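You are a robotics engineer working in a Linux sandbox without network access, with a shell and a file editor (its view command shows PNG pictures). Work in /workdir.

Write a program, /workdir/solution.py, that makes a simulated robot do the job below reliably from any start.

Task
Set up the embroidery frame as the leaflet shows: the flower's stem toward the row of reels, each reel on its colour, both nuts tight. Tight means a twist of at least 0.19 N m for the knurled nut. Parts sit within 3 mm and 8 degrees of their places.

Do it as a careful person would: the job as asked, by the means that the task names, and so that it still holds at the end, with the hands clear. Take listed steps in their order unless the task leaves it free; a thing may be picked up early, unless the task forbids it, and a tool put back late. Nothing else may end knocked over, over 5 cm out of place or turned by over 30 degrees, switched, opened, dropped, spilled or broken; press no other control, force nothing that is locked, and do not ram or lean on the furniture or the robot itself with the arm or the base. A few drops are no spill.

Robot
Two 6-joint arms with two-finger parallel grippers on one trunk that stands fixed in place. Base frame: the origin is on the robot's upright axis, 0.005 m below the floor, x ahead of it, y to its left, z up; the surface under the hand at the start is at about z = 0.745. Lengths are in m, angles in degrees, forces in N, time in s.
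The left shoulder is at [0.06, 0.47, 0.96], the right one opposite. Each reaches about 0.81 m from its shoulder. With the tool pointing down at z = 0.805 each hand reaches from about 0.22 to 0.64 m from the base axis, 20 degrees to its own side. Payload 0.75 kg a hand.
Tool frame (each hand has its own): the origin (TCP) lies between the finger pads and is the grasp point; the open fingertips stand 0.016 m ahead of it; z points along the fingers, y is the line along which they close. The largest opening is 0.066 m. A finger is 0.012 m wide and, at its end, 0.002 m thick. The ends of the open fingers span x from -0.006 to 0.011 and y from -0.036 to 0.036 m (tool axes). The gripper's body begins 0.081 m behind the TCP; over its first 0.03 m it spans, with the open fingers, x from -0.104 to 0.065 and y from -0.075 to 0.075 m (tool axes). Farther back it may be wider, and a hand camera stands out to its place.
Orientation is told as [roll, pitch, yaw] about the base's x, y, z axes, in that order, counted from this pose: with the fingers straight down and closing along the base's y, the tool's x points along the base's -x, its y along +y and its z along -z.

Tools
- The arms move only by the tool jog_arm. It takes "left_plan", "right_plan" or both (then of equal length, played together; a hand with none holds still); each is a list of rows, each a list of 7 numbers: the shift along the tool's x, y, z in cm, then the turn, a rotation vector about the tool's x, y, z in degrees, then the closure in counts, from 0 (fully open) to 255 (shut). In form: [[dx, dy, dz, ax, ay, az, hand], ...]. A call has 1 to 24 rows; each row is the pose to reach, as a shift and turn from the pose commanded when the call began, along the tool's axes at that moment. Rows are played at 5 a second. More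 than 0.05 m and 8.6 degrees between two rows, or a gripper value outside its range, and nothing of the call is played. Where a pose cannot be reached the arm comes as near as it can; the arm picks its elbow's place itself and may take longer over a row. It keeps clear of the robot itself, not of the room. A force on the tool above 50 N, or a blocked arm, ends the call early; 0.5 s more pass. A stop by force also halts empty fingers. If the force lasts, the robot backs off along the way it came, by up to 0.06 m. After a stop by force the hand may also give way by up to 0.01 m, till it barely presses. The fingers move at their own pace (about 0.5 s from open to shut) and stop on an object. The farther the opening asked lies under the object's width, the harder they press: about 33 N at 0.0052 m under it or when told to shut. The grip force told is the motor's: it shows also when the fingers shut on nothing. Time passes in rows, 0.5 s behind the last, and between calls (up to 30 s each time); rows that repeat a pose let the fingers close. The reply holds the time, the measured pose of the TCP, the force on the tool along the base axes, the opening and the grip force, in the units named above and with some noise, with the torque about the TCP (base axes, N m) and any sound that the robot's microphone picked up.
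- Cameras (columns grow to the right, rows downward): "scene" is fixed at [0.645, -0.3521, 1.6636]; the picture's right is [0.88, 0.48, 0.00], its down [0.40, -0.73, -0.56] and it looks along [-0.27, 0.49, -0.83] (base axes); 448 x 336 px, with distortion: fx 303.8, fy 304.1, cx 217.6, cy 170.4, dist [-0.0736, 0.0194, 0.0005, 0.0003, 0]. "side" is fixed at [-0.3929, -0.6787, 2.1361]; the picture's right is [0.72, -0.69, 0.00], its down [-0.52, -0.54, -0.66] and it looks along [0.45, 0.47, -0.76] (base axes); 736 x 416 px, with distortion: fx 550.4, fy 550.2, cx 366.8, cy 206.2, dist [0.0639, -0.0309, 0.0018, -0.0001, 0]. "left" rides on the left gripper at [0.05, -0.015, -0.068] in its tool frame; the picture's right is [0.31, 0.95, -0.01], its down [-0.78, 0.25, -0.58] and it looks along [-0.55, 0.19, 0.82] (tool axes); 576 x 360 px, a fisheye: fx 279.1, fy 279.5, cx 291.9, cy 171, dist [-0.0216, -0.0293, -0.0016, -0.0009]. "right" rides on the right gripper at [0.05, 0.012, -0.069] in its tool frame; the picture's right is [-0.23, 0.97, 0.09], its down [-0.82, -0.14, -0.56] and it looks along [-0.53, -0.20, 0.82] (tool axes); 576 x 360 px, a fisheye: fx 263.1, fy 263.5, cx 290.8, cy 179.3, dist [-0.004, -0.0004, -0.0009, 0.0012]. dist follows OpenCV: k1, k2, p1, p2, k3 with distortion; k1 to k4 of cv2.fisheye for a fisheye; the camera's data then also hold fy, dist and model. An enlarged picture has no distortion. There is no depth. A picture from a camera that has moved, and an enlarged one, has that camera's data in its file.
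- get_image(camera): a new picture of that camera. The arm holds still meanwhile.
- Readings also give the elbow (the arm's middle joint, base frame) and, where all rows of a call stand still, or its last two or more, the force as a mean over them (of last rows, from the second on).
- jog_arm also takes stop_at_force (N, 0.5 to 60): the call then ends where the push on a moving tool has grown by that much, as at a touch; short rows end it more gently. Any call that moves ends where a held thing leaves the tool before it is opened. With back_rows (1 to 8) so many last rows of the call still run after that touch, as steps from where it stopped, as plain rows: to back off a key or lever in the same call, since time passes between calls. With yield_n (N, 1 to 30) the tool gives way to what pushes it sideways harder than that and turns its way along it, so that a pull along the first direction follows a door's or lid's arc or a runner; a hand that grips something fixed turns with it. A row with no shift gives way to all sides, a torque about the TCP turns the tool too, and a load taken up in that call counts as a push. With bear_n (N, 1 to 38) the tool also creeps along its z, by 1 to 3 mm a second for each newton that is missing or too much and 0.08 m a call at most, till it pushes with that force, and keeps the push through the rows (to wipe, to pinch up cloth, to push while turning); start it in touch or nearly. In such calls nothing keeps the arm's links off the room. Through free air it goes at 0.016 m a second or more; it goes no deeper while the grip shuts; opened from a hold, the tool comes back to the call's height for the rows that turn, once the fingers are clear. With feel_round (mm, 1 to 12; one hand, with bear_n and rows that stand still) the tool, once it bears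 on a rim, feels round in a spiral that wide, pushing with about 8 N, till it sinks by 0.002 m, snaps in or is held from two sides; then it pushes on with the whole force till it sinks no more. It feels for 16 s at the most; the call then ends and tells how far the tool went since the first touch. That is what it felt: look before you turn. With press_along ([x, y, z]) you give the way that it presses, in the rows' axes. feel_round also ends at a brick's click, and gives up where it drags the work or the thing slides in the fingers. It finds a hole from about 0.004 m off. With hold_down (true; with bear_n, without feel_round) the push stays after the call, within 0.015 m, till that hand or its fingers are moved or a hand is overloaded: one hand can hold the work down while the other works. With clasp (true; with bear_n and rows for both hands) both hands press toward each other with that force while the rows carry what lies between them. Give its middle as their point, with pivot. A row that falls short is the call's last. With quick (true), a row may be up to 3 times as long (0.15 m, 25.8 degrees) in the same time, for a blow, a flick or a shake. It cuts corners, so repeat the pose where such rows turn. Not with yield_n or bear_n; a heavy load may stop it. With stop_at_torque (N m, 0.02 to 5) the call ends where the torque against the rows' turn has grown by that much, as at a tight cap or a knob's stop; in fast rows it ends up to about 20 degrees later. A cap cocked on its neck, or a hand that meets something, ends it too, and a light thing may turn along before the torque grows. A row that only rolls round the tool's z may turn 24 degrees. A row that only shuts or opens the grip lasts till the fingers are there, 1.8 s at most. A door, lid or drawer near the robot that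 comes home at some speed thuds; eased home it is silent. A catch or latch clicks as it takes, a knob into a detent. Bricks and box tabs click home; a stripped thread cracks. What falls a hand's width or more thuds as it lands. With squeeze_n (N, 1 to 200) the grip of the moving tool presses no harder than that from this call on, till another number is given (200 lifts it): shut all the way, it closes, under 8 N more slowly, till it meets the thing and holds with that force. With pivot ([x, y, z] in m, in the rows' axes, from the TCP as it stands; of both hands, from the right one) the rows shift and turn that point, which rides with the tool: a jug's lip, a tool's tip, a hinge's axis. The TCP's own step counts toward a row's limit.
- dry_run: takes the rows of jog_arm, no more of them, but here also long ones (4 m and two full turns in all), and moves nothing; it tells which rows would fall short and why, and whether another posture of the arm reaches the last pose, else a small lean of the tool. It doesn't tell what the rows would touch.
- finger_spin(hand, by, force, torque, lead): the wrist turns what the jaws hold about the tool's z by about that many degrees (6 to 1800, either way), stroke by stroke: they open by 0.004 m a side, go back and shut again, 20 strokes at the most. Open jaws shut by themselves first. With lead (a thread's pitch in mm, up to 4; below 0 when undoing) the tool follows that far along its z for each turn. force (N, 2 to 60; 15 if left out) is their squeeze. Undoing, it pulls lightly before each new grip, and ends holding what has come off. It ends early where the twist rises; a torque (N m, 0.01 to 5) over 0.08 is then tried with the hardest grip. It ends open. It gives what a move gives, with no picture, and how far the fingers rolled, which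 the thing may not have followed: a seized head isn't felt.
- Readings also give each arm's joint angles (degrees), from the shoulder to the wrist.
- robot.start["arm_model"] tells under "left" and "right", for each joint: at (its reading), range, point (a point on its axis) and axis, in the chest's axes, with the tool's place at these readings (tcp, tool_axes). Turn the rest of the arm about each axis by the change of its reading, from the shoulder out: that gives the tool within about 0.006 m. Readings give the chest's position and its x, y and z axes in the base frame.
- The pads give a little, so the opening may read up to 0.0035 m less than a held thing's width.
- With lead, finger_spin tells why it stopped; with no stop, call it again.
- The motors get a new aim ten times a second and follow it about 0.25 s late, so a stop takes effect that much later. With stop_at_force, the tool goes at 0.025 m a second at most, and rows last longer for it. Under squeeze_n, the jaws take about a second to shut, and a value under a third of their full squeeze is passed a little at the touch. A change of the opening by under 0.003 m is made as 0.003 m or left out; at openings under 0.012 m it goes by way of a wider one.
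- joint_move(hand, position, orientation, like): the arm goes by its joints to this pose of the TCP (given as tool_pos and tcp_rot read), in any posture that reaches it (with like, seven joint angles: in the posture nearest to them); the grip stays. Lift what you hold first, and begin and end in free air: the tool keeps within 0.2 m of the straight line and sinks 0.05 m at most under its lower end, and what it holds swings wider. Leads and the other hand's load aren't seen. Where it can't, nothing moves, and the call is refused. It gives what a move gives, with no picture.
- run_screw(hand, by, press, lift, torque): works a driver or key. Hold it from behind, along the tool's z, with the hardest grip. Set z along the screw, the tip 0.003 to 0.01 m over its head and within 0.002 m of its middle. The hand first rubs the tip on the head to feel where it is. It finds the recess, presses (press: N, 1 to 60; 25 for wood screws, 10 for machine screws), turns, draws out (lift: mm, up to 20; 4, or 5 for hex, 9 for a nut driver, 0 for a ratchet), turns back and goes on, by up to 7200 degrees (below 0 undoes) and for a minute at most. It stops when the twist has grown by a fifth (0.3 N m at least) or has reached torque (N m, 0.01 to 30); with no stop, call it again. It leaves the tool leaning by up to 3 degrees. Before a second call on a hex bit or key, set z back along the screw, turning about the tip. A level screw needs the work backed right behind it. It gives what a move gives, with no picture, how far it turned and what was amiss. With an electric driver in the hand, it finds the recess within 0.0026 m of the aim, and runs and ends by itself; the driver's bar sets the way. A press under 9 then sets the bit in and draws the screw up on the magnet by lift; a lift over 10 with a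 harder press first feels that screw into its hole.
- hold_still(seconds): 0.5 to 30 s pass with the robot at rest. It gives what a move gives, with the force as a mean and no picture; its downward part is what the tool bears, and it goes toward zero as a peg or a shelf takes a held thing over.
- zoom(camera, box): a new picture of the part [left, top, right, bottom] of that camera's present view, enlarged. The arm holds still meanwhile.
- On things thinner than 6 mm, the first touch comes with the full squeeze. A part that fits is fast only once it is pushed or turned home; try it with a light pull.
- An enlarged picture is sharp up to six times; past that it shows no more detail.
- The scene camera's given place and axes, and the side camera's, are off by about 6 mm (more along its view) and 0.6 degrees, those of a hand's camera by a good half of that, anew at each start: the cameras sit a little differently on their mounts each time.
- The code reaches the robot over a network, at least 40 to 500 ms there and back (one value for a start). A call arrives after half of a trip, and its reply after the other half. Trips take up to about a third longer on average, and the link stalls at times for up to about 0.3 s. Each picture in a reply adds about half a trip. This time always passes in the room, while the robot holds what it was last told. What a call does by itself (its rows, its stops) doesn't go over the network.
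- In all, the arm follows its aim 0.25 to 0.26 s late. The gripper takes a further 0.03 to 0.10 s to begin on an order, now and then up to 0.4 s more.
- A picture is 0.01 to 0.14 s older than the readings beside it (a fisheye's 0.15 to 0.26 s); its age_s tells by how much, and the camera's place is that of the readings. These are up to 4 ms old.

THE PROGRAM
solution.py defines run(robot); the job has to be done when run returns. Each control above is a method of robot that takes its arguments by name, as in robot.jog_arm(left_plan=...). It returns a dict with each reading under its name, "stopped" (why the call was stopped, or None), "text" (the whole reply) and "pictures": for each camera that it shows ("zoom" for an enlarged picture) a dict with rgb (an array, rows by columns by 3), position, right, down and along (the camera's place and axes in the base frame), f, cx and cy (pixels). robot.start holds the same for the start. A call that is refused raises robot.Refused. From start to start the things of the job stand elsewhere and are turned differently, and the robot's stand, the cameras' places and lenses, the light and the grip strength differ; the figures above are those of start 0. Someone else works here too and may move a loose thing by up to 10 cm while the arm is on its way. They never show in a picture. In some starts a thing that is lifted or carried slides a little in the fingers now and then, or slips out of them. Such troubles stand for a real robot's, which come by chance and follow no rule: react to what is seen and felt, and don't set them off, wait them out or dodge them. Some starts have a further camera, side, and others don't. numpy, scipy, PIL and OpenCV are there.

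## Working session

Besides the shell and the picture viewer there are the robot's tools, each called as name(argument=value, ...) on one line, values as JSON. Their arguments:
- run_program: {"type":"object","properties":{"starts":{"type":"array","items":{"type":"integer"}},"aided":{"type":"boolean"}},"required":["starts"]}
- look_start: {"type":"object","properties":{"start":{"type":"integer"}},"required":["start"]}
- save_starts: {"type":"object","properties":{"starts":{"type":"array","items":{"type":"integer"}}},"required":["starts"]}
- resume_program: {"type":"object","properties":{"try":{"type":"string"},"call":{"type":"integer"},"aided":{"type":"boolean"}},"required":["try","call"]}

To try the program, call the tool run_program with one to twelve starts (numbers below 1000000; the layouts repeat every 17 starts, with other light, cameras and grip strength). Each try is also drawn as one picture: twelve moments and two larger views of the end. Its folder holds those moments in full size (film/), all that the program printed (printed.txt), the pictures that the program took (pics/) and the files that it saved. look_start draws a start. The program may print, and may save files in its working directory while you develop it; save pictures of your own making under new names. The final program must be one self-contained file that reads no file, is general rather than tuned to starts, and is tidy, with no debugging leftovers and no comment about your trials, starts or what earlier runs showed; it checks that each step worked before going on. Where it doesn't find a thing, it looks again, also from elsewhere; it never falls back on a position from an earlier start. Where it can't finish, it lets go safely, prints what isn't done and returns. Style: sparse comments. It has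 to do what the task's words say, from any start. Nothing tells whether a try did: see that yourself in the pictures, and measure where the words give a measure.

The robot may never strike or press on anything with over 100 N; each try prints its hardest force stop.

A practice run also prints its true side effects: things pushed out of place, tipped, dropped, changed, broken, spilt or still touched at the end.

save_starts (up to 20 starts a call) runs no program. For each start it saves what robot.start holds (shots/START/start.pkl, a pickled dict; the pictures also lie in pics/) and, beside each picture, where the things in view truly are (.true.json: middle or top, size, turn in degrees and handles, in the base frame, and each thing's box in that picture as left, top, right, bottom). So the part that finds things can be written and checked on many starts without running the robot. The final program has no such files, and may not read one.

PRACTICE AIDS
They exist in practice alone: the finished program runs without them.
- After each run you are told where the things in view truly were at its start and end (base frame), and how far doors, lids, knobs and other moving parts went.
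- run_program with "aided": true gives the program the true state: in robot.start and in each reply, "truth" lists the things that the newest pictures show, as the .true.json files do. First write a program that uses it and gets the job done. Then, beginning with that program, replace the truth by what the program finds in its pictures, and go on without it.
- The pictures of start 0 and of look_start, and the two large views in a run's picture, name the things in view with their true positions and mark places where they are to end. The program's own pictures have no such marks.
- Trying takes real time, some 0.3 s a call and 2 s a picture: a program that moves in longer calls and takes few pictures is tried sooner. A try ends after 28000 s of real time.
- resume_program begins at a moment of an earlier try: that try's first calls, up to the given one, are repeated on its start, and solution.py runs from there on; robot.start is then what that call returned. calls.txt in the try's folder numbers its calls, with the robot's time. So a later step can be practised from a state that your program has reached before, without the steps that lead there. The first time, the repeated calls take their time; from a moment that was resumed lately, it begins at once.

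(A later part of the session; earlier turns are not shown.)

```bash
cd /workdir && cat src/h_plan.py src/i_scout.py
```

```text
# ---------------------------------------------------------------- planning

PAD = np.array([3.3, 0, 12]) * MM
CRUISE, FAR, STRETCH, NOTCH = .16, .06, .585, 7.5 * DEG
TILTS = np.array([0, 9, 18, 26, 33, 40, -9, -18, -26, -33]) * DEG
# For each kind: how high above its foot the fingertips end (mm), and into how many equal turns its places divide.
HOLDS = {'cushion': (10.5, 24), 'post': (37.5, 24), 'nut': (3, 24), **dict.fromkeys(FLOSS, (19, 24)),
         'cradle': (5.3, 2), 'ring': (1.8, 2), 'hoop': (8.6, 1)}
WALLS = {'cradle': (66, 74), 'ring': (59, 74), 'hoop': (57, 64)}

Grasp = collections.namedtuple('Grasp', 'tool width cost')
Carry = collections.namedtuple('Carry', 'cost hand grasp source goal')


def grasps(kind, scale):
    """Ways to hold a part, as poses of the tool in the part's frame."""
    def pinch(x, angle, yaw, tip, width, cost):
        for tilt in TILTS:
            z = tip * scale + 3.7 * np.cos(tilt) + 5 * abs(np.sin(tilt))
            pad = PAD * [.25, 1, 1] if kind == 'nut' and not tilt else PAD
            tool = pose(R=rot_z(angle * DEG)) @ tool_pose([x * scale * MM, 0, z * MM], yaw * DEG, tilt) @ pose(-pad)
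            yield Grasp(tool, width * scale * MM, cost + (tilt / (30 * DEG)) ** 2)

    tip = HOLDS[kind][0]
    if kind not in WALLS:
        return list(pinch(0, 0, 0, tip, 2 * RADIUS[kind], 0))
    inner, outer = WALLS[kind]
    angles = range(0, 360, 15) if kind == 'hoop' else range(30, 151, 15)
    return [grasp for angle in angles for yaw in (-90, 90)
            for grasp in pinch((inner + outer) / 2, angle, yaw, tip, outer - inner, 0)]


def tumbling_grasps(kind, scale):
    """Ways to hold a fallen part: by its ends, or by its middle to tip it by a quarter turn."""
    height, width = HEIGHT[kind] * MM * scale, 2 * RADIUS[kind] * MM * scale
    middle = UP * height * {'nut': .7, 'cushion': .4}.get(kind, .5)
    ends = [pose(UP * height / 2, rot([side * 90 * DEG, 0, 0])) for side in (-1, 1)]
    sides = [tool_pose(middle, 0, (tilt + more) * DEG) for tilt in (-18, 0, 22, 46, 50, 54) for more in range(0, 360, 90)]
    return [Grasp(T @ pose(-PAD), height, 1) for T in ends] + [Grasp(T @ pose(-PAD), width, 0) for T in sides]


def turns(T, count):
    return [T @ pose(R=rot_z(2 * np.pi * k / count)) for k in range(count)]


def strain(q):
    """The cost of a posture, infinite near the joints' limits and where the arm or wrist is straight."""
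    _, shoulder, elbow, forearm, wrist, roll = q / DEG
    margins = ((elbow - 32) / 30, (150 - elbow) / 15, (68 - shoulder) / 8, (wrist - 14) / 20, (121 - wrist) / 12,
               (100 - abs(forearm)) / 60, (166 - abs(roll)) / 15)
    return np.inf if min(margins) < 0 else 1.5 * sum((1 - m) ** 2 for m in margins if m < 1) + (roll / 250) ** 2


def above(hand, T, height, stretch=STRETCH):
    """A pose higher up, drawn toward the shoulder if the arm needs that."""
    T = raised(T, height)
    wrist = T[:3, 3] - T[:3, 2] * HAND_LENGTH - SHOULDER[hand]
    T[:2, 3] -= unit(wrist[:2]) * max(0, norm(wrist[:2]) - np.sqrt(max(stretch ** 2 - wrist[2] ** 2, .04)))
    return T


@functools.lru_cache(None)
def hull(opening):
    """Points over the hand, and the room that each needs."""
    points = [solid.skin(spacing) + [0, side * opening / 2, 0]
              for side in FINGERS for solid, spacing in zip(FINGERS[side], (.008, .016, .05, .05, .02))]
    points = np.vstack(points + [solid.skin(.025) for solid in LINKS[2]])
    return points, MM + .11 * np.hypot(15.7 * MM - points[:, 2], .6 * points[:, 0])


def distances(obstacles, points):
    flat = points.reshape(-1, 3)
    least = np.full(len(flat), FAR)
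    for solids, T, scale in obstacles:
        local = apply(inverse(T), flat) / scale
        for solid in solids:
            offset = local - solid.middle
            near = np.flatnonzero(np.einsum('ij,ij->i', offset, offset) < (solid.reach + FAR) ** 2)
            if len(near):
                least[near] = np.minimum(least[near], solid.distance(local[near]) * scale)
    return least.reshape(points.shape[:-1])


class Planner:
    def __init__(self, world):
        self.world = world

    def obstacles(self, without=None):
        world = self.world
        bodies = [body for body in world.bodies if body.known and body is not without]
        return ([(body.solids, world.pose(body), world.size(body)) for body in bodies] + [(PLATFORM, np.eye(4), 1.)]
                + [(WALL, world.pose(body), 1.) for body in bodies if body.kind == 'leaflet'])

    def on_mat(self, points):
        cell = np.clip(np.round((points[..., :2] - AREA[0]) / CELL), 0, np.array(CELLS.shape[1::-1]) - 1).astype(int)
        return self.world.mat[cell[..., 1], cell[..., 0]]

    def crowding(self, tools, opening, obstacles):
        """The cost of each pose of the hand for coming near things, or low over what is not the mat."""
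        skin, room = hull(round(opening, 3))
        points = np.array([apply(T, skin) for T in tools])
        height = points[..., 2] - self.world.table
        free = distances(obstacles, points)
        ratio = (np.minimum(free, height) / room).min(1)
        strange = (height < .15) & (free == FAR) & ~self.on_mat(points)
        return np.where(ratio < .6, np.inf, 3 * np.maximum(1.7 - ratio, 0) ** 2) + 2 * strange.mean(1)

    def stances(self, hand, body, T, ways):
        """For each grasp, the least cost of holding a part at a place, and the turn of the part that has it."""
        options = turns(T, HOLDS[body.kind][1])
        tools = np.array(options)[None] @ np.array([grasp.tool for grasp in ways])[:, None]
        back, offset = inverse(self.world.footing(hand)), self.world.x[self.world.offset[hand]]
        lift = pose(UP * (.095 if body.kind == 'post' and T[2, 3] > self.world.table + .01 else .035))
        cost = np.array([[strain(joints_for(hand, back @ lift @ tool) - offset) if tool[2, 2] < -.55 else np.inf
                          for tool in row] for row in tools])
        obstacles = self.obstacles(body) + [(body.solids, T, self.world.scale)]
        for width in {grasp.width for grasp in ways}:
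            able = np.isfinite(cost) & [[grasp.width == width] for grasp in ways]
            if able.any():
                cost[able] += [strain(joints_for(hand, back @ tool) - offset) for tool in tools[able]]
                cost[able] = cost[able] / 2 + self.crowding(tools[able], width + .012, obstacles)
        return cost.min(1), [options[k] for k in cost.argmin(1)]

    def resting_places(self, body, tips=0):
        """Free spots, on the mat or the base's board, that both arms may reach or that one reaches with ease."""
        world, wide = self.world, body.kind in WALLS
        radius = max(RADIUS[body.kind], HEIGHT[body.kind] / 2 * tips) * MM * world.scale
        spots = level(CELLS.reshape(-1, 2), world.table)
        on_board = (np.abs(apply(inverse(world.pose(world.base)), spots)[:, :2]) < np.array([.115, .093])
                    * world.scale - radius).all(1) & (not wide and not quarters(world.pose(body)))
        borne = self.on_mat(spots[:, None, :2] + np.vstack([circle(radius + .015, 12), circle(radius / 2, 4)]))
        spots[on_board, 2] += BOARD_TOP * MM * world.scale
        spots = spots[on_board | (borne.mean(1) > .9)]
        column = np.vstack([level(circle(radius, int(radius / .004)), z) for z in (.008, .03, .06)])
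        obstacles = [(solids[1:] if solids is world.base.solids else solids, T, scale)
                     for solids, T, scale in self.obstacles(body)]
        free = distances(obstacles, spots[:, None] + column).min(1)
        low = spots[:, 2] == world.table
        board = [(world.base.solids[:1], world.pose(world.base), world.scale)]
        free[low] = np.minimum(free[low], distances(board, spots[low, None] + column).min(1))
        spots, free = spots[free > .012], free[free > .012]
        reach = np.array([norm(spots[:, :2] - SHOULDER[hand][:2]) for hand in HANDS])
        chosen = []
        for cost, count in ((reach.max(0), 8), (np.abs(reach[0] - .45), 11), (np.abs(reach[1] - .45), 14)):
            for k in np.argsort(cost - np.minimum(free, .035) + np.maximum(.3 - spots[:, 0], 0)):
                if len(chosen) < count and all(norm(spots[k] - other) > .035 for other in chosen):
                    chosen.append(spots[k])
        places = [T @ tipped(body.kind, tips, world.scale)
                  for spot in chosen for T in turns(pose(spot), 7 if wide or tips else 1)]
        skin = np.vstack([solid.skin(.01) for solid in body.solids]) * world.scale
        return [T for T in places if not wide or distances(obstacles + board, apply(T, skin)).min() > .01]

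    def carry(self, body, goal):
        """The next carry on a part's way to its goal, and whether it ends there. A fallen part is first stood up."""
        fallen = quarters(self.world.pose(body)) > 0
        ways = (tumbling_grasps if fallen else grasps)(body.kind, self.world.scale)
        own = np.array([grasp.cost for grasp in ways])

        def best(starts, ends):
            totals = {hand: starts[hand][0] + ends[hand][0] + own for hand in HANDS}
            hand = min(HANDS, key=lambda h: totals[h].min())
            k = totals[hand].argmin()
            return Carry(totals[hand][k], hand, ways[k], starts[hand][1][k], ends[hand][1][k])

        def at(T):
            return {hand: self.stances(hand, body, T, ways) for hand in HANDS}

        start = at(self.world.pose(body))
        goals = [at(T) for T in (self.resting_places(body) if fallen else [])] or [at(goal)]
        first = min((best(start, end) for end in goals), key=lambda carry: carry.cost)
        cost, direct, detour = first.cost, not fallen, 3
        for T in self.resting_places(body, int(fallen)) if cost > detour * (1 + fallen) else ():
            middle = at(T)
            leg = best(start, middle)
            total = detour + .7 * leg.cost + min(best(middle, end).cost for end in goals)
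            if total < cost:
                cost, first, direct = total, leg, False
        if not np.isfinite(cost):
            raise Trouble(f'no arm can carry the {body.kind}')
        return first, direct

    def sweep(self, arm, nut, tool, sense):
        """By how many notches a hand can turn about a nut from a pose."""
        tools = [turned(tool, self.world.pose(nut)[:3, 3], sense * k * NOTCH) for k in range(42)]
        path = np.array([arm.solve(T) for T in tools])
        cost = self.crowding(tools, .038, self.obstacles()) + [strain(q) for q in path]
        able = (cost[1:] < cost[0] + 1.5) & (np.abs(np.diff(path, axis=0)).max(1) < 2.5 * NOTCH)
        return np.argmin(np.append(able, False))

    def stroke(self, arms, nut, seat):
        """The arm, the first pose about the nut's foot, and the notches of the longest stroke on a seated nut."""
        ways, options = grasps('nut', self.world.scale), []
        with self.world.trial():
            self.world.put(nut, None, seat, np.zeros(6))
            for arm in arms:
                for grasp, cost, T in zip(ways, *self.stances(arm.hand, nut, seat, ways)):
                    if np.isfinite(cost):
                        tool = raised(T @ grasp.tool, MM)
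                        back, on = (self.sweep(arm, nut, tool, sense) for sense in (1, -1))
                        first = pose(R=rot_z(back * NOTCH)) @ pose(-T[:3, 3]) @ tool
                        options.append(((back + on) / (5 + cost + grasp.cost), arm, first, back + on))
        if not any(option[0] for option in options):
            raise Trouble('no arm can turn the nut')
        return max(options, key=lambda option: option[0])[1:]

    def route(self, arm, goal, load=None):
        """A path of the joints to a pose, both at carrying height, that keeps clear of things and the other arm."""
        world, hand = self.world, arm.hand
        other, = set(HANDS) - {hand}
        obstacles = self.obstacles(load) + [(solids, T, 1.) for solids, T in world.links(other, world.pose(other))]
        obstacles.append(([box(-20, 30, -70, 70, -70, 16, BLACK)], world.pose(other), 1.))
        skin = hull(OPEN)[0]
        if load:
            skin = np.vstack([skin] + [apply(inverse(arm.tool) @ world.pose(load), solid.skin(.02) * world.scale)
                                       for solid in load.solids])
        options = []
        for height, stretch in ((None, None), (.05, .53), (.08, .45), (.1, .38), (.18, .45)):
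            vias = [arm.solve(above(hand, T, height, stretch)) for T in (arm.tool, goal)] if height else []
            stops = [arm.q] + [q for q in vias if np.isfinite(strain(q))] + [arm.solve(goal)]
            path = [q for a, b in zip(stops, stops[1:]) for q in swing(hand, a, b)]
            free = distances(obstacles, np.array([apply(world.tool_at(hand, q), skin) for q in path])).min(1)
            if free.min() >= min(.03, .8 * free[0], .8 * free[-1]) > 0:
                return path
            options.append((free.min(), path))
        free, path = max(options, key=lambda option: option[0])
        if free < .006:
            raise Trouble(f'the {hand} arm has no free way')
        return path

    def vantage(self, arm, point, distance, aside=0., steepness=80.):
        """A pose from which the hand's camera sees a point between the fingertips."""
        camera = self.world.mount[arm.hand][:3, 3]
        sight = camera + unit(np.array([.008, 0, .016]) - camera) * distance
        toward = point - SHOULDER[arm.hand]
        options = []
        for turn, slope in itertools.product((aside, aside / 2, 0), range(35, 111, 5)):
            T = tool_pose(point, np.arctan2(toward[1], toward[0]) + turn * DEG, (63 - slope) * DEG) @ pose(-sight)
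            cost = strain(arm.solve(T)) + ((slope - steepness) / 20) ** 2 + ((turn - aside) / 30) ** 2
            options.append((cost + (T[2, 3] < self.world.table + CRUISE) * 100, T))
        obstacles = self.obstacles() + [(BACK, pose(UP * self.world.table), 1.)]
        for cost, T in sorted(options, key=lambda option: option[0]):
            if cost < 100 and distances(obstacles, apply(T, hull(OPEN)[0])).min() > .04:
                return T
        return None


# ---------------------------------------------------------------- looking about

class Scout:
    """Moves the cameras about and keeps the estimate of the table up to date."""
    SPOTS = ((.33, .3), (.56, .33), (.56, .08), (.28, .08), (.36, .52), (.68, .5))

    def __init__(self, robot):
        self.rig = Rig(robot)
        self.world, self.arms = self.rig.world, self.rig.arms
        self.planner, self.parked, self.given_up = Planner(self.world), set(), []

    def load(self, arm):
        return next((body for body in self.world.bodies if body.known and body.parent == arm.hand), None)

    def cruising(self, arm, T):
        load = self.load(arm)
        hang = arm.tool[2, 3] - self.world.pose(load)[2, 3] if load else .016
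        rise = max(self.world.table + CRUISE + hang - T[2, 3], 0)
        for _ in range(12):
            q = arm.solve(above(arm.hand, T, rise))
            if q[4] > 119 * DEG:
                T = pose(T[:3, 3], rot(-3 * DEG * chain(arm.hand, q)[1][4]) @ T[:3, :3])
        return above(arm.hand, T, rise)

    def travel(self, arm, T):
        """Goes up to carrying height, across, and down to a pose."""
        if norm(gap(arm.tool, self.cruising(arm, arm.tool))) > .01:
            arm.line(self.cruising(arm, arm.tool), .02)
        if not arm.synchronous:
            arm.synchronise()
        top = self.cruising(arm, T)
        self.parked.discard(arm.hand)
        arm.follow(self.planner.route(arm, top, self.load(arm)) + [arm.solve(P) for P in between(top, T, .016)])

    def park(self, arm):
        if arm.hand not in self.parked:
            self.travel(arm, beside_shoulder(arm.hand, 0, .27, 1.09, 18, 62))
            if arm.opening < OPEN:
                arm.grip(OPEN)
            self.parked.add(arm.hand)

    def use(self, hand):
        self.park(self.arms[HANDS[hand == 'left']])
        return self.arms[hand]

    def study(self, shot, thorough=False):
        """Takes in a picture and looks in it for what is missing; tells which things are where they were."""
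        world = self.world
        if shot.camera not in world.anchored:
            if shot.camera in HANDS:
                world.settle(shot, [shot.camera], 30)
            if not Sight(world, shot).anchor():
                return []
        scores = world.observe(shot)
        shown, sight = matched(scores), Sight(world, shot)
        if shot.camera in HANDS:
            sight.chart()
        for body in world.bodies if shot.camera in HANDS else world.all('leaflet'):
            share, count = scores.get(body, (0, 0))
            if body in shown:
                body.missed = False
            elif share < .25 and count >= 18 and body.parent is None and world.in_sight(shot, body) > .5:
                body.missed = True
            if body.known and not body.missed:
                continue
            ways = 2 + (body.kind == 'cushion') if thorough and body.kind in FALLEN else 1
            if sight.anchor() if body is world.base else any(sight.find(body, tips) for tips in range(ways)):
                sight = Sight(world, shot)
        return shown

    def view(self, hand, point, distance, aside=0, steepness=80, thorough=False):
        T = self.planner.vantage(self.arms[hand], np.array(point), distance, aside, steepness)
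        if T is None:
            return []
        arm = self.use(hand)
        self.travel(arm, T)
        if arm.opening < OPEN:
            arm.grip(OPEN)
        return self.study(self.rig.picture(hand), thorough)

    def calibrate(self, hand):
        """Learns an arm's errors from views of the base."""
        world, side, count = self.world, np.sign(SHOULDER[hand][1]), 0
        for y, distance, aside, steepness in ((.1, .48, 0, 72), (-.1, .4, 35, 55), (.25, .34, -30, 75), (0, .48, -15, 50),
                                              (.1, .44, 50, 70), (.2, .4, 15, 60), (-.15, .44, -45, 62)):
            point = world.pose(world.base)[:3, 3] if world.base.known else (.44, y * side, world.table)
            world.anchored.discard(hand)
            count += world.base in self.view(hand, point, distance, aside * side, steepness)
            if count == 3:
                break
        if not count:
            raise Trouble(f'the {hand} camera does not find the base')
        world.anchored.add(hand)

    def trace(self, body):
        """Looks about a body's last place until a second view bears out where it is found."""
        world, former = self.world, self.world.pose(body)
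        hands = sorted(HANDS, key=lambda hand: norm(former[:3, 3] - SHOULDER[hand]))
        for hand, way in itertools.product(hands, ((.36, 0, 68), (.27, -40, 80), (.27, 40, 55))):
            point = np.append(world.pose(body)[:2, 3], world.table)
            if body in self.view(hand, point, *way, thorough=True):
                return
        if body.missed and body is not world.base:
            body.mirages.append(world.pose(body))
            body.parent = body.local = None

    def search(self):
        """Looks for the things that are not where they were: about their last places, then all over the table."""
        world = self.world
        for body in world.bodies:
            if body.known and body.missed:
                self.trace(body)
        for aside, steepness, distance in ((25, 62, .36), (-30, 75, .28), (0, 50, .42)):
            for (hand, side), (x, y) in itertools.product((('right', -1), ('left', 1)), self.SPOTS):
                wanted = [body for body in world.bodies if not body.known and body not in self.given_up]
                if not wanted:
                    return
                thorough = aside <= 0 or any(body.mirages for body in wanted)
                self.view(hand, (x, y * side, world.table), distance, aside * side, steepness, thorough)
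                for body in wanted:
                    if thorough and body.known:
                        self.trace(body)
        self.given_up = [body for body in world.bodies if not body.known]

    def survey(self):
        world = self.world
        for arm in self.arms.values():
            if arm.command is None:
                arm.synchronise()
        for arm in sorted(self.arms.values(), key=lambda arm: -arm.tool[2, 3]):
            self.park(arm)
        world.unlearn()
        self.given_up = []
        for hand, side in zip(HANDS, (1, -1)):
            self.overlook()
            self.calibrate(hand)
            for (x, y), aside in zip(self.SPOTS[:2], (-25, 20)):
                self.view(hand, (x, y * side + .07, world.table), .4, aside * side)
        self.overlook()
        self.search()

    def overlook(self):
        for camera in self.rig.fixed:
            if camera not in self.world.anchored:
                self.study(self.rig.close_up(camera, (.54, .04, self.world.table + .03), .38))
```

```bash
cd /workdir && cat src/j_job.py
```

```text
# ---------------------------------------------------------------- the job

SNUG, TIGHT = .13, (.29, .25, .21, .21, .2, .19, .19)
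THREADED = ('post', 'cradle', 'ring')
# The points of the wide parts that each have to sink for the part to be on.
PROBES = {'cradle': circle(.09, 2), 'ring': circle(.09, 2), 'hoop': circle(.05, 4)}

# A part's place on the base, and the height of the pin or rim over which it goes there, in mm.
Step = collections.namedtuple('Step', 'body at height mouth')


def weights(across, up, tilt, turn):
    return np.diag(1 / spread(across, up, tilt, turn))


def probes(body):
    return level(PROBES.get(body.kind, np.zeros((1, 2))), 0)


class Job(Scout):
    def __init__(self, robot):
        super().__init__(robot)
        self.tight = {}

    def align(self, arm, present, target, W, tries=5):
        """Corrects the arm until a pose that it carries is at the target, within the weights' reciprocals."""
        for k in range(tries):
            error = gap(present(), target)
            if norm(W @ error) < 1.2 + .15 * k:
                break
            arm.nudge(error, present()[:3, 3], W)
        return norm(W @ gap(present(), target)) < 3

    def shake(self, body, amount):
        """Allows for a held part having moved between the pads."""
        pad = inverse(self.world.pose(body)) @ self.world.pose(body.parent) @ pose(PAD)
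        self.world.loosen(body.slot, np.array([1.5 * MM, .5 * MM, 1.5 * MM, 2 * DEG, 3 * DEG, 1.5 * DEG]) * amount, pad)

    def watch(self, arm, body, loosen):
        """Whether the hand's camera finds a part at its estimated place, or near it."""
        shot = self.rig.picture(arm.hand)
        return body in self.study(shot) or Sight(self.world, shot).retrieve(body, loosen)

    def check_hold(self, arm, body, amount=1.):
        self.shake(body, amount)
        if arm.width < .003 or not self.watch(arm, body, lambda: self.shake(body, 3.5)):
            raise Trouble(f'the {body.kind} is not in the fingers as it should be')
        slide = self.world.x[body.slot]
        pad = apply(inverse(body.local), PAD)
        if norm(apply(twist(slide), pad) - pad) > .009 or norm(slide[3:5]) > 15 * DEG:
            raise Trouble(f'the {body.kind} has slid in the fingers')

    def clamp(self, arm, body, width):
        arm.grip(0)
        if abs(arm.width - width + .001) > .004:
            raise Trouble(f'the fingers closed to {arm.width / MM:.1f} mm on the {body.kind}')

    def pick(self, arm, body, carry):
        world = self.world
        relative = inverse(world.pose(body)) @ carry.source
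        skin = apply(carry.source, np.vstack([solid.skin(.02) for solid in body.solids]) * world.scale)
        depth = skin[:, 2].max() - apply(carry.source @ carry.grasp.tool, PAD)[2] + .005

        def target():
            return world.pose(body) @ relative @ carry.grasp.tool

        def pad():
            return arm.tool @ pose(PAD)

        self.travel(arm, raised(target(), depth + .02))
        arm.grip(carry.grasp.width + .012)
        world.jolt(body, spread(1.5, 0, 0, 1))
        if not self.watch(arm, body, lambda: world.jolt(body, spread(5, 0, 0, 5))):
            raise Trouble(f'the {body.kind} is not where it was')
        if norm(gap(target(), carry.source @ carry.grasp.tool)[:3]) > .015:
            return False
        arm.line(raised(target(), depth + .004))
        self.align(arm, pad, raised(target(), depth + .004) @ pose(PAD), weights(1.8, 4, 2, 3))
        arm.line(raised(target(), .001), .005)
        if not self.align(arm, pad, target() @ pose(PAD), weights(.9, .8, 2, 3), 7):
            raise Trouble(f'the fingers do not get round the {body.kind}')
        self.clamp(arm, body, carry.grasp.width)
        world.put(body, arm.hand, world.pose(body) @ relative, np.zeros(6))
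        return True

    def move(self, arm, body, T):
        """The tool's pose that has a held part at T."""
        return T @ inverse(self.world.pose(body)) @ arm.tool

    def locate(self, arm, body, mouth):
        """Looks at a held part against the base, from further cameras if need be; tells whether it is in a mouth."""
        world = self.world
        world.jolt(world.base, spread(.8, 0, 0, .35))
        self.check_hold(arm, body, .5)
        point = world.pose(body)[:3, 3]
        for camera in [HANDS[arm.hand == 'left']] + self.rig.fixed:
            if (camera in world.anchored and world.doubt(body, world.base, point) > .25 * MM
                    and world.in_sight(self.rig.lenses[camera], body) > .25 and self.caught(body, mouth()).any()):
                world.observe(self.rig.close_up(camera, point, .13 if body.kind in WALLS else .07))
        return not self.caught(body, mouth()).any()

    def caught(self, body, mouth):
        """How far the probes of a part that have not sunk into a mouth lie from their places; zero for the others."""
        miss = apply(self.world.pose(body), probes(body)) - apply(mouth, probes(body))
        return miss * (miss[:, 2] + norm(miss[:, :2]) > (.3 if body.kind == 'nut' else -1.5) * MM)[:, None]

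    def thrust(self, arm, body, mouth, aside, accuracy):
        """Lines a part up over a mouth and lowers it by the shoulder alone, which is exact."""
        world = self.world
        arc = jacobian(arm.hand, arm.q, mouth()[:3, 3])[:, 1]
        arc /= arc[2]

        def hover():
            return pose(mouth()[:3, 3] + [*aside, 0] + arc[:3] * .0055, rot(arc[3:] * .0055) @ mouth()[:3, :3])

        W = weights(accuracy, 2.5, 1, {1: 2, 2: .7 * accuracy}.get(HOLDS[body.kind][1], 15))
        W[[0, 1, 3, 4, 5], 2] = -(W @ arc)[[0, 1, 3, 4, 5]]
        if abs(gap(world.pose(body), hover())[2]) > .003:
            arm.line(self.move(arm, body, hover()), .005)
        if self.locate(arm, body, mouth):
            return True
        self.align(arm, lambda: world.pose(body), hover(), W, 9)
        sink = gap(world.pose(body), raised(mouth(), -.0065))[2]
        step = np.eye(6)[1] * sink / jacobian(arm.hand, arm.q, mouth()[:3, 3])[2, 1]
        arm.follow([arm.q + step * k / 5 for k in range(1, 6)], learn=False)
        return self.locate(arm, body, mouth)

    def coax(self, arm, body, mouth):
        """Slides a part that rests on the edge of a mouth toward its middle, pressing lightly."""
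        T = self.world.pose(body)
        push, levers = -unit(self.caught(body, mouth()) * [1, 1, 0]), probes(body) @ T[:3, :3].T
        shift, turn = push.mean(0), np.cross(levers, push)[:, 2].sum() / ((levers ** 2).sum() + 1e-9)
        time = np.arange(1, 19)
        ways, depths = np.interp(time, (0, 10, 18), (0, .0035, .001)), np.interp(time, (0, 10, 18), (.0005, .0025, .006))
        arm.along([pose(shift * way - UP * depth) @ turned(arm.tool, T[:3, 3], turn * way)
                   for way, depth in zip(ways, depths)], learn=False)
        self.locate(arm, body, mouth)

    def enter(self, arm, body, goal, drop):
        """Starts a part on its pins or in its recess, and takes it past the shoulder below the rods' threads."""
        stages = [(drop, .4, iter(np.vstack([np.zeros((3, 2)), circle(1.5 * MM, 5)])))]
        if body.kind in THREADED:
            asides = np.vstack([np.zeros((3, 2)), circle(.5 * MM, 5), circle(.8 * MM, 4)])
            stages.append((drop - THREAD * MM * self.world.scale, .28, iter(asides)))
        while left := [stage for stage in stages if self.caught(body, goal(stage[0])).any()]:
            height, accuracy, asides = left[0]
            aside, mouth = next(asides, None), functools.partial(goal, height)
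            if aside is None:
                raise Trouble(f'the {body.kind} does not go on')
            if not self.thrust(arm, body, mouth, aside, accuracy):
                self.coax(arm, body, mouth)

    def release(self, arm, body, parent, T):
        world = self.world
        short = max(gap(T, world.pose(body))[2], 0) / MM
        arm.grip(arm.width + .012)
        world.put(body, parent, T, spread(1.5, 1 + short, 1, 2) if parent else spread(2, 0, 0, 2))
        arm.line(above(arm.hand, arm.tool, .05), .007 if parent else .0015)
        world.jolt(world.base, spread(1, 0, 0, .4) * bool(parent))
        if not self.watch(arm, body, lambda: world.jolt(body, spread(3, 6, 3, 4) if parent else spread(8, 0, 0, 8))):
            raise Trouble(f'the {body.kind} is not where it was put')

    def lower(self, arm, body, T):
        for _ in range(3):
            arm.line(self.move(arm, body, raised(T, -.001)), .004, learn=False)
            if gap(T, self.world.pose(body))[2] < .002:
                break

    def turn(self, arm, nut, angle, step, torque, shift=np.zeros(3)):
        """Screws a held nut down by an angle, bearing on the base; tells whether the twist rose to the torque."""
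        parts = np.linspace(0, 1, max(round(angle / step), 1) + 1)[1:]
        point = self.world.pose(nut)[:3, 3]
        sinks = PITCH * MM * angle / (2 * np.pi) * parts + np.minimum(np.arange(len(parts)) + 1, 3) * MM
        if lean(arm.tool) > 175.5 * DEG:
            path = arm.q + np.outer(parts * angle, np.eye(6)[5])
            path[:, 1] -= sinks / jacobian(arm.hand, arm.q, point)[2, 1]
            return arm.follow(path, learn=False, stop_at_torque=torque)
        return arm.along([pose(shift * part - UP * sink) @ turned(arm.tool, point, -angle * part)
                          for part, sink in zip(parts, sinks)], learn=False, stop_at_torque=torque)

    def tighten(self, step):
        """Runs a nut down in strokes until it is snug, then turns it on slowly until it is tight."""
        world, nut = self.world, step.body
        arm, first, notches = self.planner.stroke(self.arms.values(), nut, self.seat(step))
        width, home, snug, stops = 2 * RADIUS['nut'] * MM * world.scale, self.seat(step), False, 0

        def start(notch=0):
            return pose(world.pose(nut)[:3, 3], rot_z(-notch * NOTCH)) @ first

        def look():
            world.jolt(world.base, spread(1.5, 0, 0, 3 if stops else .7))
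            world.jolt(nut, spread(.25, .3 + notches / 50, .1, 0))
            if not self.watch(arm, nut, lambda: world.jolt(nut, spread(1, 3, 3, 0))):
                raise Trouble('the nut is not on its rod')

        self.travel(self.use(arm.hand), raised(start(notches // 2), .03))
        arm.grip(width + .014)
        look()
        arm.line(raised(start(notches // 2), .003), .005)
        for _ in range(12 + 600 // notches):
            done = round((heading(first @ inverse(arm.tool)) + 2 * NOTCH) % (2 * np.pi) / NOTCH) - 2
            arm.along([raised(start(k), .003) for k in range(done, 0, -1)] + [start()])
            look()
            if not self.align(arm, lambda: arm.tool @ pose(PAD), start() @ pose(PAD), weights(.9, 1, 1.2, 6)):
                continue
            self.clamp(arm, nut, width)
            if snug and self.sits(step):
                felt = bool(self.turn(arm, nut, min(notches * NOTCH, 24 * DEG), 1.5 * DEG, TIGHT[:stops][-1]))
                if felt or stops >= len(TIGHT) or abs(gap(home, self.seat(step))[5]) > 17 * DEG:
                    self.tight[nut] = felt
                snug = False
            else:
                drift = np.clip(gap(world.pose(nut), home)[:3], -.003, .003) * [1, 1, 0]
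                snug = self.turn(arm, nut, notches * NOTCH, NOTCH, SNUG + .05 * bool(snug), drift)
                stops = stops + 1 if snug else 0
            arm.grip(width + .014)
            if not arm.synchronous:
                arm.synchronise()
            if nut in self.tight:
                arm.line(above(arm.hand, arm.tool, .05), .007)
                return look()
        raise Trouble('the nut does not get tight')

    def seat(self, step):
        return self.world.pose(self.world.base) @ pose(np.array([*step.at, step.height]) * MM * self.world.scale)

    def sits(self, step):
        body = step.body
        if not body.known or body.missed or body.parent is not self.world.base:
            return False
        T = inverse(self.seat(step)) @ self.world.pose(body)
        period = 2 * np.pi / HOLDS[body.kind][1]
        return (norm(T[:2, 3]) < .003 and T[2, 3] < .0022 and lean(T) < 5 * DEG
                and (body.kind not in WALLS or lean(T) < 1.8 * DEG and abs(wrap(heading(T), period)) < 5 * DEG))

    def done(self, step):
        return self.sits(step) and (step.body.kind != 'nut' or step.body in self.tight)

    def advance(self, step):
        """Does the next thing that a step needs."""
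        world, body = self.world, step.body
        drop = (step.mouth - step.height) * MM * world.scale
        nearest = min(turns(self.seat(step), HOLDS[body.kind][1]), key=lambda T: norm(gap(T, world.pose(body))))
        miss = apply(world.pose(body), probes(body)) - apply(nearest, probes(body))
        started = body.kind in (*THREADED, 'nut') and (np.abs(miss) < [.003, .003, drop + MM]).all()
        if body.kind == 'nut' and started:
            return self.tighten(step)
        lift = drop - LEAD_IN * MM if body.kind == 'nut' else 0
        carry, direct = self.planner.carry(body, raised(self.seat(step), lift))
        parent = world.base if started or carry.goal[2, 3] > world.table + .01 else None
        seat, former = inverse(world.pose(parent)) @ (nearest if started else carry.goal), body.parent
        arm = self.use(carry.hand)

        def goal(height):
            return raised(world.pose(parent) @ seat, height)

        if not self.pick(arm, body, carry):
            return
        source = world.pose(body)
        try:
            if not started:
                arm.line(above(arm.hand, arm.tool, .03), .006)
                self.check_hold(arm, body)
                self.travel(arm, self.move(arm, body, goal((drop - lift) * direct + .02)))
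                self.check_hold(arm, body)
                if parent and parent.missed:
                    raise Trouble('the base is not where it was')
            if direct or started:
                self.enter(arm, body, goal, drop - lift)
        except Trouble:
            if arm.width > .003 and not started:
                self.travel(arm, self.move(arm, body, raised(source, .02)))
                self.lower(arm, body, source)
                self.release(arm, body, former, source)
            raise
        if direct and body.kind == 'nut':
            self.turn(arm, body, self.planner.sweep(arm, body, arm.tool, -1) * NOTCH, NOTCH, SNUG)
        else:
            self.lower(arm, body, goal(0))
        self.release(arm, body, parent, goal(0))

    def let_go(self):
        for arm in self.arms.values():
            body, arm.synchronous = self.load(arm), False
            if not arm.opening:
                arm.grip(arm.width + .012)
            if body:
                self.world.put(body, None, pose([*self.world.pose(body)[:2, 3], self.world.table]), np.zeros(6))
                body.missed = True

    def install(self, step):
        failures = 0
        for _ in range(12):
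            try:
                self.search()
                if self.done(step):
                    return
                if not step.body.known:
                    raise Trouble(f'the {step.body.kind} is nowhere to be seen')
                self.advance(step)
            except Trouble:
                failures += 1 if step.body.known else 3
                if failures > 5:
                    raise
                self.let_go()
                step.body.missed = True
                if failures in (2, 3) and not step.body.known or failures in (2, 4):
                    self.survey()
        raise Trouble(f'the {step.body.kind} does not stay at its place')

    def steps(self):
        world, middle, shelf = self.world, np.mean(RODS, 0), BOARD_TOP + HEIGHT['post']
        ears = shelf + HEIGHT['cradle']
        return [*(Step(*world.all(colour), at, BOARD_TOP, PEG_TOP) for colour, at in zip(world.pegs or FLOSS, PEGS)),
                Step(*world.all('cushion'), WELL, BOARD_TOP, WELL_TOP),
                *(Step(body, at, BOARD_TOP, ROD_TOP) for body, at in zip(world.all('post'), RODS)),
                Step(*world.all('cradle'), middle, shelf, ROD_TOP),
                Step(*world.all('hoop'), middle, shelf + LEDGE, shelf + RIM),
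                Step(*world.all('ring'), middle, ears, ROD_TOP),
                *(Step(body, at, ears + HEIGHT['ring'], ROD_TOP) for body, at in zip(world.all('nut'), RODS))]

    def withdraw(self):
        self.let_go()
        for arm in self.arms.values():
            with contextlib.suppress(Trouble):
                self.park(arm)


def run(robot):
    job = Job(robot)
    try:
        job.survey()
        for step in job.steps():
            job.install(step)
    except Trouble as trouble:
        print(f'Stopped: {trouble}.')
    job.withdraw()
    left = [step.body.kind + ' reel' * (step.body.kind in FLOSS) for step in job.steps() if not job.done(step)]
    print('Not done: ' + ', '.join(left) + '.' if left else 'The frame is set up.')
```

```bash
cd /workdir && cat dev/hooks.py dev/build.sh dev/x_slip.py dev/x_s1.py dev/x_res.py dev/story.sh dev/ed.py dev/off.py
```

```text
# ======== practice hooks (not in the final program)
import pickle, traceback, time, os, sys
np.set_printoptions(precision=1, suppress=True, linewidth=200)
cv2.setNumThreads(1)
NAMES={'hoop frame base':'base','frame post':'post','hoop cradle':'cradle','hooped flower embroidery':'hoop','clamp ring':'ring','yellow floss reel':'yellow','green floss reel':'green','pink floss reel':'pink','pincushion':'cushion','knurled nut':'nut','embroidery frame leaflet':'leaflet'}
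U6=np.array([MM]*3+[DEG]*3)
class Recorder:
    def __init__(self, robot):
        self._r, self.start, self.Refused, self.log = robot, robot.start, robot.Refused, [('start', {}, robot.start)]
        self.truth=[];self.n=0;self.t=0
    def __getattr__(self, name):
        def call(**k):
            try: r = getattr(self._r, name)(**k)
            except self.Refused as e:
                self.log.append((name, k, {'refused': str(e)})); dbg('REFUSED', name, e); raise
            self.n+=1;self.t=r.get('time_s',self.t)
            if r.get('pictures'):
                self.truth=r.get('truth',[])
                for t in self.truth:
                    if t['name'] in NAMES and t['tilt']>20 and (key:=(t['name'],round(t['centre'][0],2),round(t['centre'][1],2))) not in SEEN: SEEN.add(key);dbg('TIPPED',t['name'],t['centre'],t['tilt'])
            if r.get('stopped'): dbg('STOPPED',name,r['stopped'].split(';')[0])
            extra=[l for l in r['text'].split('\n') if l and not l.startswith(('left_','right_','time_s','chest')) and 'joints allow' not in l and 'stopped in' not in l]
            if name not in('get_image','zoom','joint_move') and (name!='jog_arm' or extra): dbg('TEXT',name,extra)
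            self.log.append((name, k, r)); return r
        return call
REC = JOB = OUT = None;SEEN=set()
def dbg(*a):
    print(f'[{REC.n} {REC.t:.0f}s]',*a,file=OUT,flush=True)
def nm(it): return it if isinstance(it,str) else it.kind
def true_of(b):
    w=JOB.world;T=w.pose(b);c=apply(T,UP*(ROD_TOP if b.kind=='base' else HEIGHT[b.kind])*MM*w.scale/2)
    ts=[t for t in REC.truth if NAMES.get(t['name'])==b.kind]
    if not ts: return None,c
    return min(ts,key=lambda t:norm(t['centre']-c)),c
def err(b):
    if not b.known: return 'unknown'
    t,c=true_of(b)
    if t is None: return ''
    tb,cb=true_of(JOB.world.base)
    if tb: JOB.off=cb-tb['centre']
    T=JOB.world.pose(b)
    return f"{b.kind} err {(c-t['centre']-getattr(JOB,'off',0))/MM} tilt {np.arccos(min(T[2,2],1))/DEG:.1f}/{t['tilt']}"+(f" yaw {heading(T)/DEG:.1f}/{t['yaw']}" if b.kind in WALLS else '')
def wrapm(cls,name,after=None,before=None):
    f=getattr(cls,name,None)
    if f is None: return
    def g(*a,**k):
        if before: before(*a,**k)
        r=f(*a,**k)
        if after: after(r,*a,**k)
        return r
    setattr(cls,name,g)
def snapshot():
    w=JOB.world;ix=lambda p:w.bodies.index(p) if isinstance(p,Body) else p
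    return pickle.dumps(dict(w={k:v for k,v in w.__dict__.items() if k not in('bodies','base')},b=[(ix(b.parent),b.local) for b in w.bodies],missed=[b.missed for b in w.bodies],
        a={h:{k:v for k,v in a.__dict__.items() if k not in('rig','world')} for h,a in JOB.arms.items()},parked=JOB.parked,tight=[ix(b) for b in getattr(JOB,'tight',[])],lens={c:{k:v for k,v in s.__dict__.items() if k not in('soft','rgb')} for c,s in JOB.rig.lenses.items()},fixed=JOB.rig.fixed))
def restore(robot,blob):
    global JOB
    d=pickle.loads(blob);rig=Rig.__new__(Rig);rig.robot,rig.world,rig.last,rig.fixed=robot,World(),{},d['fixed'];w=rig.world;w.__dict__.update(d['w'])
    for b,(p,l) in zip(w.bodies,d['b']): b.parent,b.local=w.bodies[p] if isinstance(p,int) else p,l
    for b,m in zip(w.bodies,d.get('missed',[])): b.missed=m
    w.base.solids=base_solids(w.pegs);rig.lenses={}
    for c,v in d['lens'].items(): s=rig.lenses[c]=Shot.__new__(Shot);s.__dict__.update(v)
    rig.arms={h:Arm(rig,h) for h in HANDS}
    for h,v in d['a'].items(): rig.arms[h].__dict__.update(v)
    real=globals()['Rig'];globals()['Rig']=lambda r:rig;JOB=Job(robot);globals()['Rig']=real;JOB.parked=d['parked'];JOB.tight={w.bodies[i]:True for i in d.get('tight',[])};return JOB
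SNAP={}
def mark(tag): SNAP[('mark',REC.n)]=snapshot();dbg('=== MARK',tag)
def setjob(r,self,*a): globals()['JOB']=self
wrapm(Scout,'__init__',setjob)
for _n in('picture','close_up'): wrapm(Rig,_n,lambda *a,**k:JOB and SNAP.__setitem__(('pic',len(REC.log)-1),snapshot()))
wrapm(World,'observe',lambda r,w,sh,*a,**k:dbg('  see',sh.camera,'z' if sh.model is None else '',' '.join(f'{nm(k)[:4]}:{v[0]:.2f}/{v[1]}' for k,v in r.items()),*[f'| {err(b)} doubt {w.doubt(b,w.base,w.pose(b)[:3,3])/MM:.2f}' for b in w.bodies if b.known and b.parent in HANDS]))
wrapm(Sight,'anchor',lambda r,s:dbg('  anchor',s.shot.camera,r))
wrapm(Sight,'find',lambda r,s,b,*a,**k:r and dbg('  found',b.kind,*a,err(b) if b.kind!='leaflet' else ''))
wrapm(Planner,'carry',lambda r,p,b,*a,**k:dbg('carry',b.kind,r[0].hand,f'cost {r[0].cost:.1f} tilt {np.arcsin(-r[0].grasp.tool[2,0])/DEG:.0f}',r[1],r[0].goal[:3,3].round(3).tolist(),'tips',quarters(r[0].source),quarters(r[0].goal),f'w {r[0].grasp.width:.3f}'))
wrapm(Arm,'nudge',None,lambda a,e,*x,**k:dbg('    nudge',e/U6))
wrapm(Arm,'grip',lambda r,a,*x,**k:dbg('  grip',a.hand,f'{a.opening/MM:.1f} -> {a.width/MM:.1f}',a.rig.last[a.hand+'_gripper_force']))
wrapm(Arm,'follow',lambda r,a,path,*x,**k:dbg('    moved',a.hand,len(path),'miss',gap(forward(a.hand,path[-1]),forward(a.hand,a.q))/U6,'F',a.rig.last[a.hand+'_contact_force']))
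def seated(j,s):
    if not s.body.known: return 'unknown'
    return gap(j.seat(s),j.world.pose(s.body)@pose(R=rot_z(0 if s.body.kind=='hoop' else heading(j.world.pose(j.world.base))-heading(j.world.pose(s.body)))))/U6
wrapm(Job,'advance',lambda r,j,s:dbg('seat error',seated(j,s),j.done(s)),lambda j,s:mark('advance '+nm(s.body)))
def tn(b):
    t=true_of(b)[0];tb=true_of(JOB.world.base)[0]
    return t and (t['centre'][2],t['yaw'],t['tilt']),tb and (tb['centre'][:2],tb['yaw'])
wrapm(Job,'turn',lambda r,j,arm,n,a,s,t,*x:dbg(f'turn {a/DEG:.0f} {t} stop {bool(r)} w {arm.width} Tz',j.rig.last[arm.hand+'_ft_torque'][2],'before',tn(n)))
wrapm(Planner,'stroke',lambda r,*a:dbg('stroke',r[0].hand,f'tilt {np.arcsin(-r[1][2,0])/DEG:.0f}',r[2]))
wrapm(Job,'release',lambda r,j,arm,b,*a,**k:dbg('placed',err(b),j.world.x[b.slot]/U6))
def rel(j,b,m):
    T=j.world.pose(b);v=T[:3,3]-SHOULDER[b.parent];return (apply(T,probes(b))-apply(m(),probes(b)))@rot_z(np.arctan2(v[1],v[0]))/MM
wrapm(Job,'thrust',lambda r,j,arm,b,m,a,acc:dbg('thrust',b.kind,acc,a/MM,r,*rel(j,b,m)))
wrapm(Job,'coax',lambda r,j,arm,b,m:dbg('coax',b.kind,not j.caught(b,m()).any(),*rel(j,b,m)))
wrapm(Sight,'retrieve',lambda r,s,b,*a:dbg('RETRIEVE',b.kind,r,err(b)))
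wrapm(Scout,'survey',lambda r,s:dbg('surveyed',f'scale {s.world.scale:.3f}',sorted(s.world.anchored)),lambda s:dbg('SURVEY'))
wrapm(Scout,'study',lambda r,s,sh,*a:(m:=[b.kind for b in s.world.bodies if b.missed and b.known]) and dbg('MISSED',m))
wrapm(Job,'enter',lambda *a,**k:dbg('entered'),lambda *a,**k:dbg('enter'))
_init=Trouble.__init__
Trouble.__init__=lambda self,*a:(_init(self,*a),dbg('TROUBLE',*a))[0]
_run = run
def run(robot):
    global REC, OUT
    REC = Recorder(robot); t = time.time(); OUT=open('dbg.txt','w')
    try: _run(REC)
    except Exception: print(traceback.format_exc()[-150:]);dbg(traceback.format_exc())
    if JOB: mark('end')
    for l in REC.log:
        for p in l[2].get('pictures',{}).values(): p['rgb']=cv2.imencode('.png',p['rgb'])[1]
    pickle.dump(REC.log, open('log.pkl', 'wb'));pickle.dump(SNAP,open('snap.pkl','wb'))
    print('calls %d, real %.0f s, cpu %.0f s' % (REC.n,time.time() - t, time.process_time()))
#!/bin/bash
# usage: build.sh [extra files appended before the hooks]
cd /workdir; cat src/*.py "$@" dev/hooks.py > solution.py; python3 -m py_compile solution.py
# lets chosen parts fall once, soon after they are lifted, as a slip would
_travel=Scout.travel;SLIPPED=set()
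def travel(self,arm,T):
    b=self.load(arm);w=self.world
    if b and b not in SLIPPED and b.kind in SLIP:
        SLIPPED.add(b);rng=np.random.default_rng(int(abs(w.scale)*1e6)+w.bodies.index(b))
        if rng.random()<SLIP[b.kind][0]:
            h=rng.uniform(.035,SLIP[b.kind][2]);a=SLIP[b.kind][1]*DEG;G=above(arm.hand,arm.tool,h-.029)
            for _ in range(30):
                G2=pose(G[:3,3],rot(rot_z(rng.uniform(0,7))[0]*a)@G[:3,:3])
                if np.isfinite(strain(arm.solve(raised(G2,.04)))) and np.isfinite(self.planner.crowding([G2],.04,self.planner.obstacles(b))[0]) and np.abs(arm.solve(G2)-arm.q).max()<1.3: G=G2;break
            arm.line(G,.02);arm.grip(arm.width+.014);arm.grip(0);dbg('SLIP',b.kind,h)
            raise Trouble('injected slip')
    return _travel(self,arm,T)
Scout.travel=travel
SLIP={'pink':(.5,25,.06),'green':(.5,25,.06),'yellow':(.5,25,.06),'post':(.7,20,.08),'cushion':(1,0,.11)}
_steps=Job.steps;Job.steps=lambda s:_steps(s)[:6]
def resume(robot):
    import glob
    for f in sorted(glob.glob('/workdir/runs/*/snap.pkl'))[::-1]:
        if f.split('/')[-2] in RES:
            run=f.split('/')[-2];n=RES[run]
            L=pickle.load(open(f.replace('snap','log'),'rb'))
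            ref=[l[2] for l in L[:n+1] if 'left_tool_pos' in l[2]][-1]
            mine=robot.start if 'left_tool_pos' in robot.start else robot._r.hold_still(seconds=.5)
            if max(norm(np.subtract(ref[h+'_tool_pos'],mine[h+'_tool_pos'])) for h in HANDS)<.0006:
                return restore(robot,(lambda S:S.get(('mark',n)) or S['pic',n])(pickle.load(open(f,'rb'))))
    raise Exception('no snapshot')
#!/bin/bash
# the main events of tries
for r in "$@"; do echo "## $r"; awk '/surveyed/{f=1} f' /workdir/runs/$r/dbg.txt | awk '/SURVEY/{s=1;print} /surveyed/{s=0} !s' | grep "SLIP\|TROUBLE\|carry \|found\|SURVEY\|RETRIEVE\|REFUSED" | sed 's/ [0-9]*s\]/]/; s/  */ /g; s/found \([a-z]*\) \([0-9]\) [a-z]* /found \1 \2 /' | cut -c1-${W:-100}; done
def sub(f,a,b):
    s=open(f).read();assert s.count(a)==1,(f,a,s.count(a));open(f,'w').write(s.replace(a,b))
import sys,pickle,time,glob;sys.path.insert(0,'/workdir/dev')
for f in sorted(glob.glob('/workdir/src/*.py')): exec(compile(open(f).read(),f,'exec'))
from mont import mont
np.set_printoptions(precision=2,suppress=True,linewidth=200)
NAMES={'hoop frame base':'base','frame post':'post','hoop cradle':'cradle','hooped flower embroidery':'hoop','clamp ring':'ring','yellow floss reel':'yellow','green floss reel':'green','pink floss reel':'pink','pincushion':'cushion','knurled nut':'nut','embroidery frame leaflet':'leaflet'}
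def load(run):
    L=pickle.load(open(f'/workdir/runs/{run}/log.pkl','rb'))
    for l in L:
        for p in l[2].get('pictures',{}).values():
            if p['rgb'].ndim<3: p['rgb']=cv2.imdecode(p['rgb'],1)
    return L
def snaps(run): return pickle.load(open(f'/workdir/runs/{run}/snap.pkl','rb'))
def world_of(blob):
    d=pickle.loads(blob);w=World();w.__dict__.update(d['w'])
    for b,(p,l) in zip(w.bodies,d['b']): b.parent,b.local=w.bodies[p] if isinstance(p,int) else p,l
    w.base.solids=base_solids(w.pegs);return w
def shot_of(L,i):
    c,p=list(L[i][2]['pictures'].items())[0]
    if p['rgb'].ndim<3: p={**p,'rgb':cv2.imdecode(p['rgb'],1)}
    return Shot(L[i][1]['camera'],p)
class Fake:
    def __init__(s,L): s.start=L[0][2]
def truths(L):
    th={}
    for n,k,r in L:
        for t in r.get('truth',[]):
            if t['name'] in NAMES: th.setdefault((t['name'],tuple(np.round(t['centre'],2))),t)
    return [(NAMES[t['name']],pose([*t['centre'][:2],t['foot_top_z'][0]],rot_z(t['yaw']*DEG)),t) for t in th.values()]
def draw(w,sh,z=1):
    items,pl,_=w.scene(sh);im=cv2.resize(sh.rgb,None,fx=z,fy=z,interpolation=cv2.INTER_CUBIC)
    E=Edges(sh,pl,[i for i,it in enumerate(items) if it is not None])
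    if len(E.owner)==0: return im
    off,st=E.search(sh,4)
    for p,o in zip(E.pixels,np.abs(off).min(1)):
        cv2.circle(im,tuple(np.round((p+.5)*z-.5).astype(int)),1 if z<2 else 2,(0,255,0) if o<1 else (0,0,255) if o<5 else (255,0,0),-1)
    return im
def name(it): return it if isinstance(it,str) else it.kind
def fmt(sc): return ' '.join(f'{name(k)}:{v[0]:.2f}/{v[1]}' for k,v in sc.items())
```

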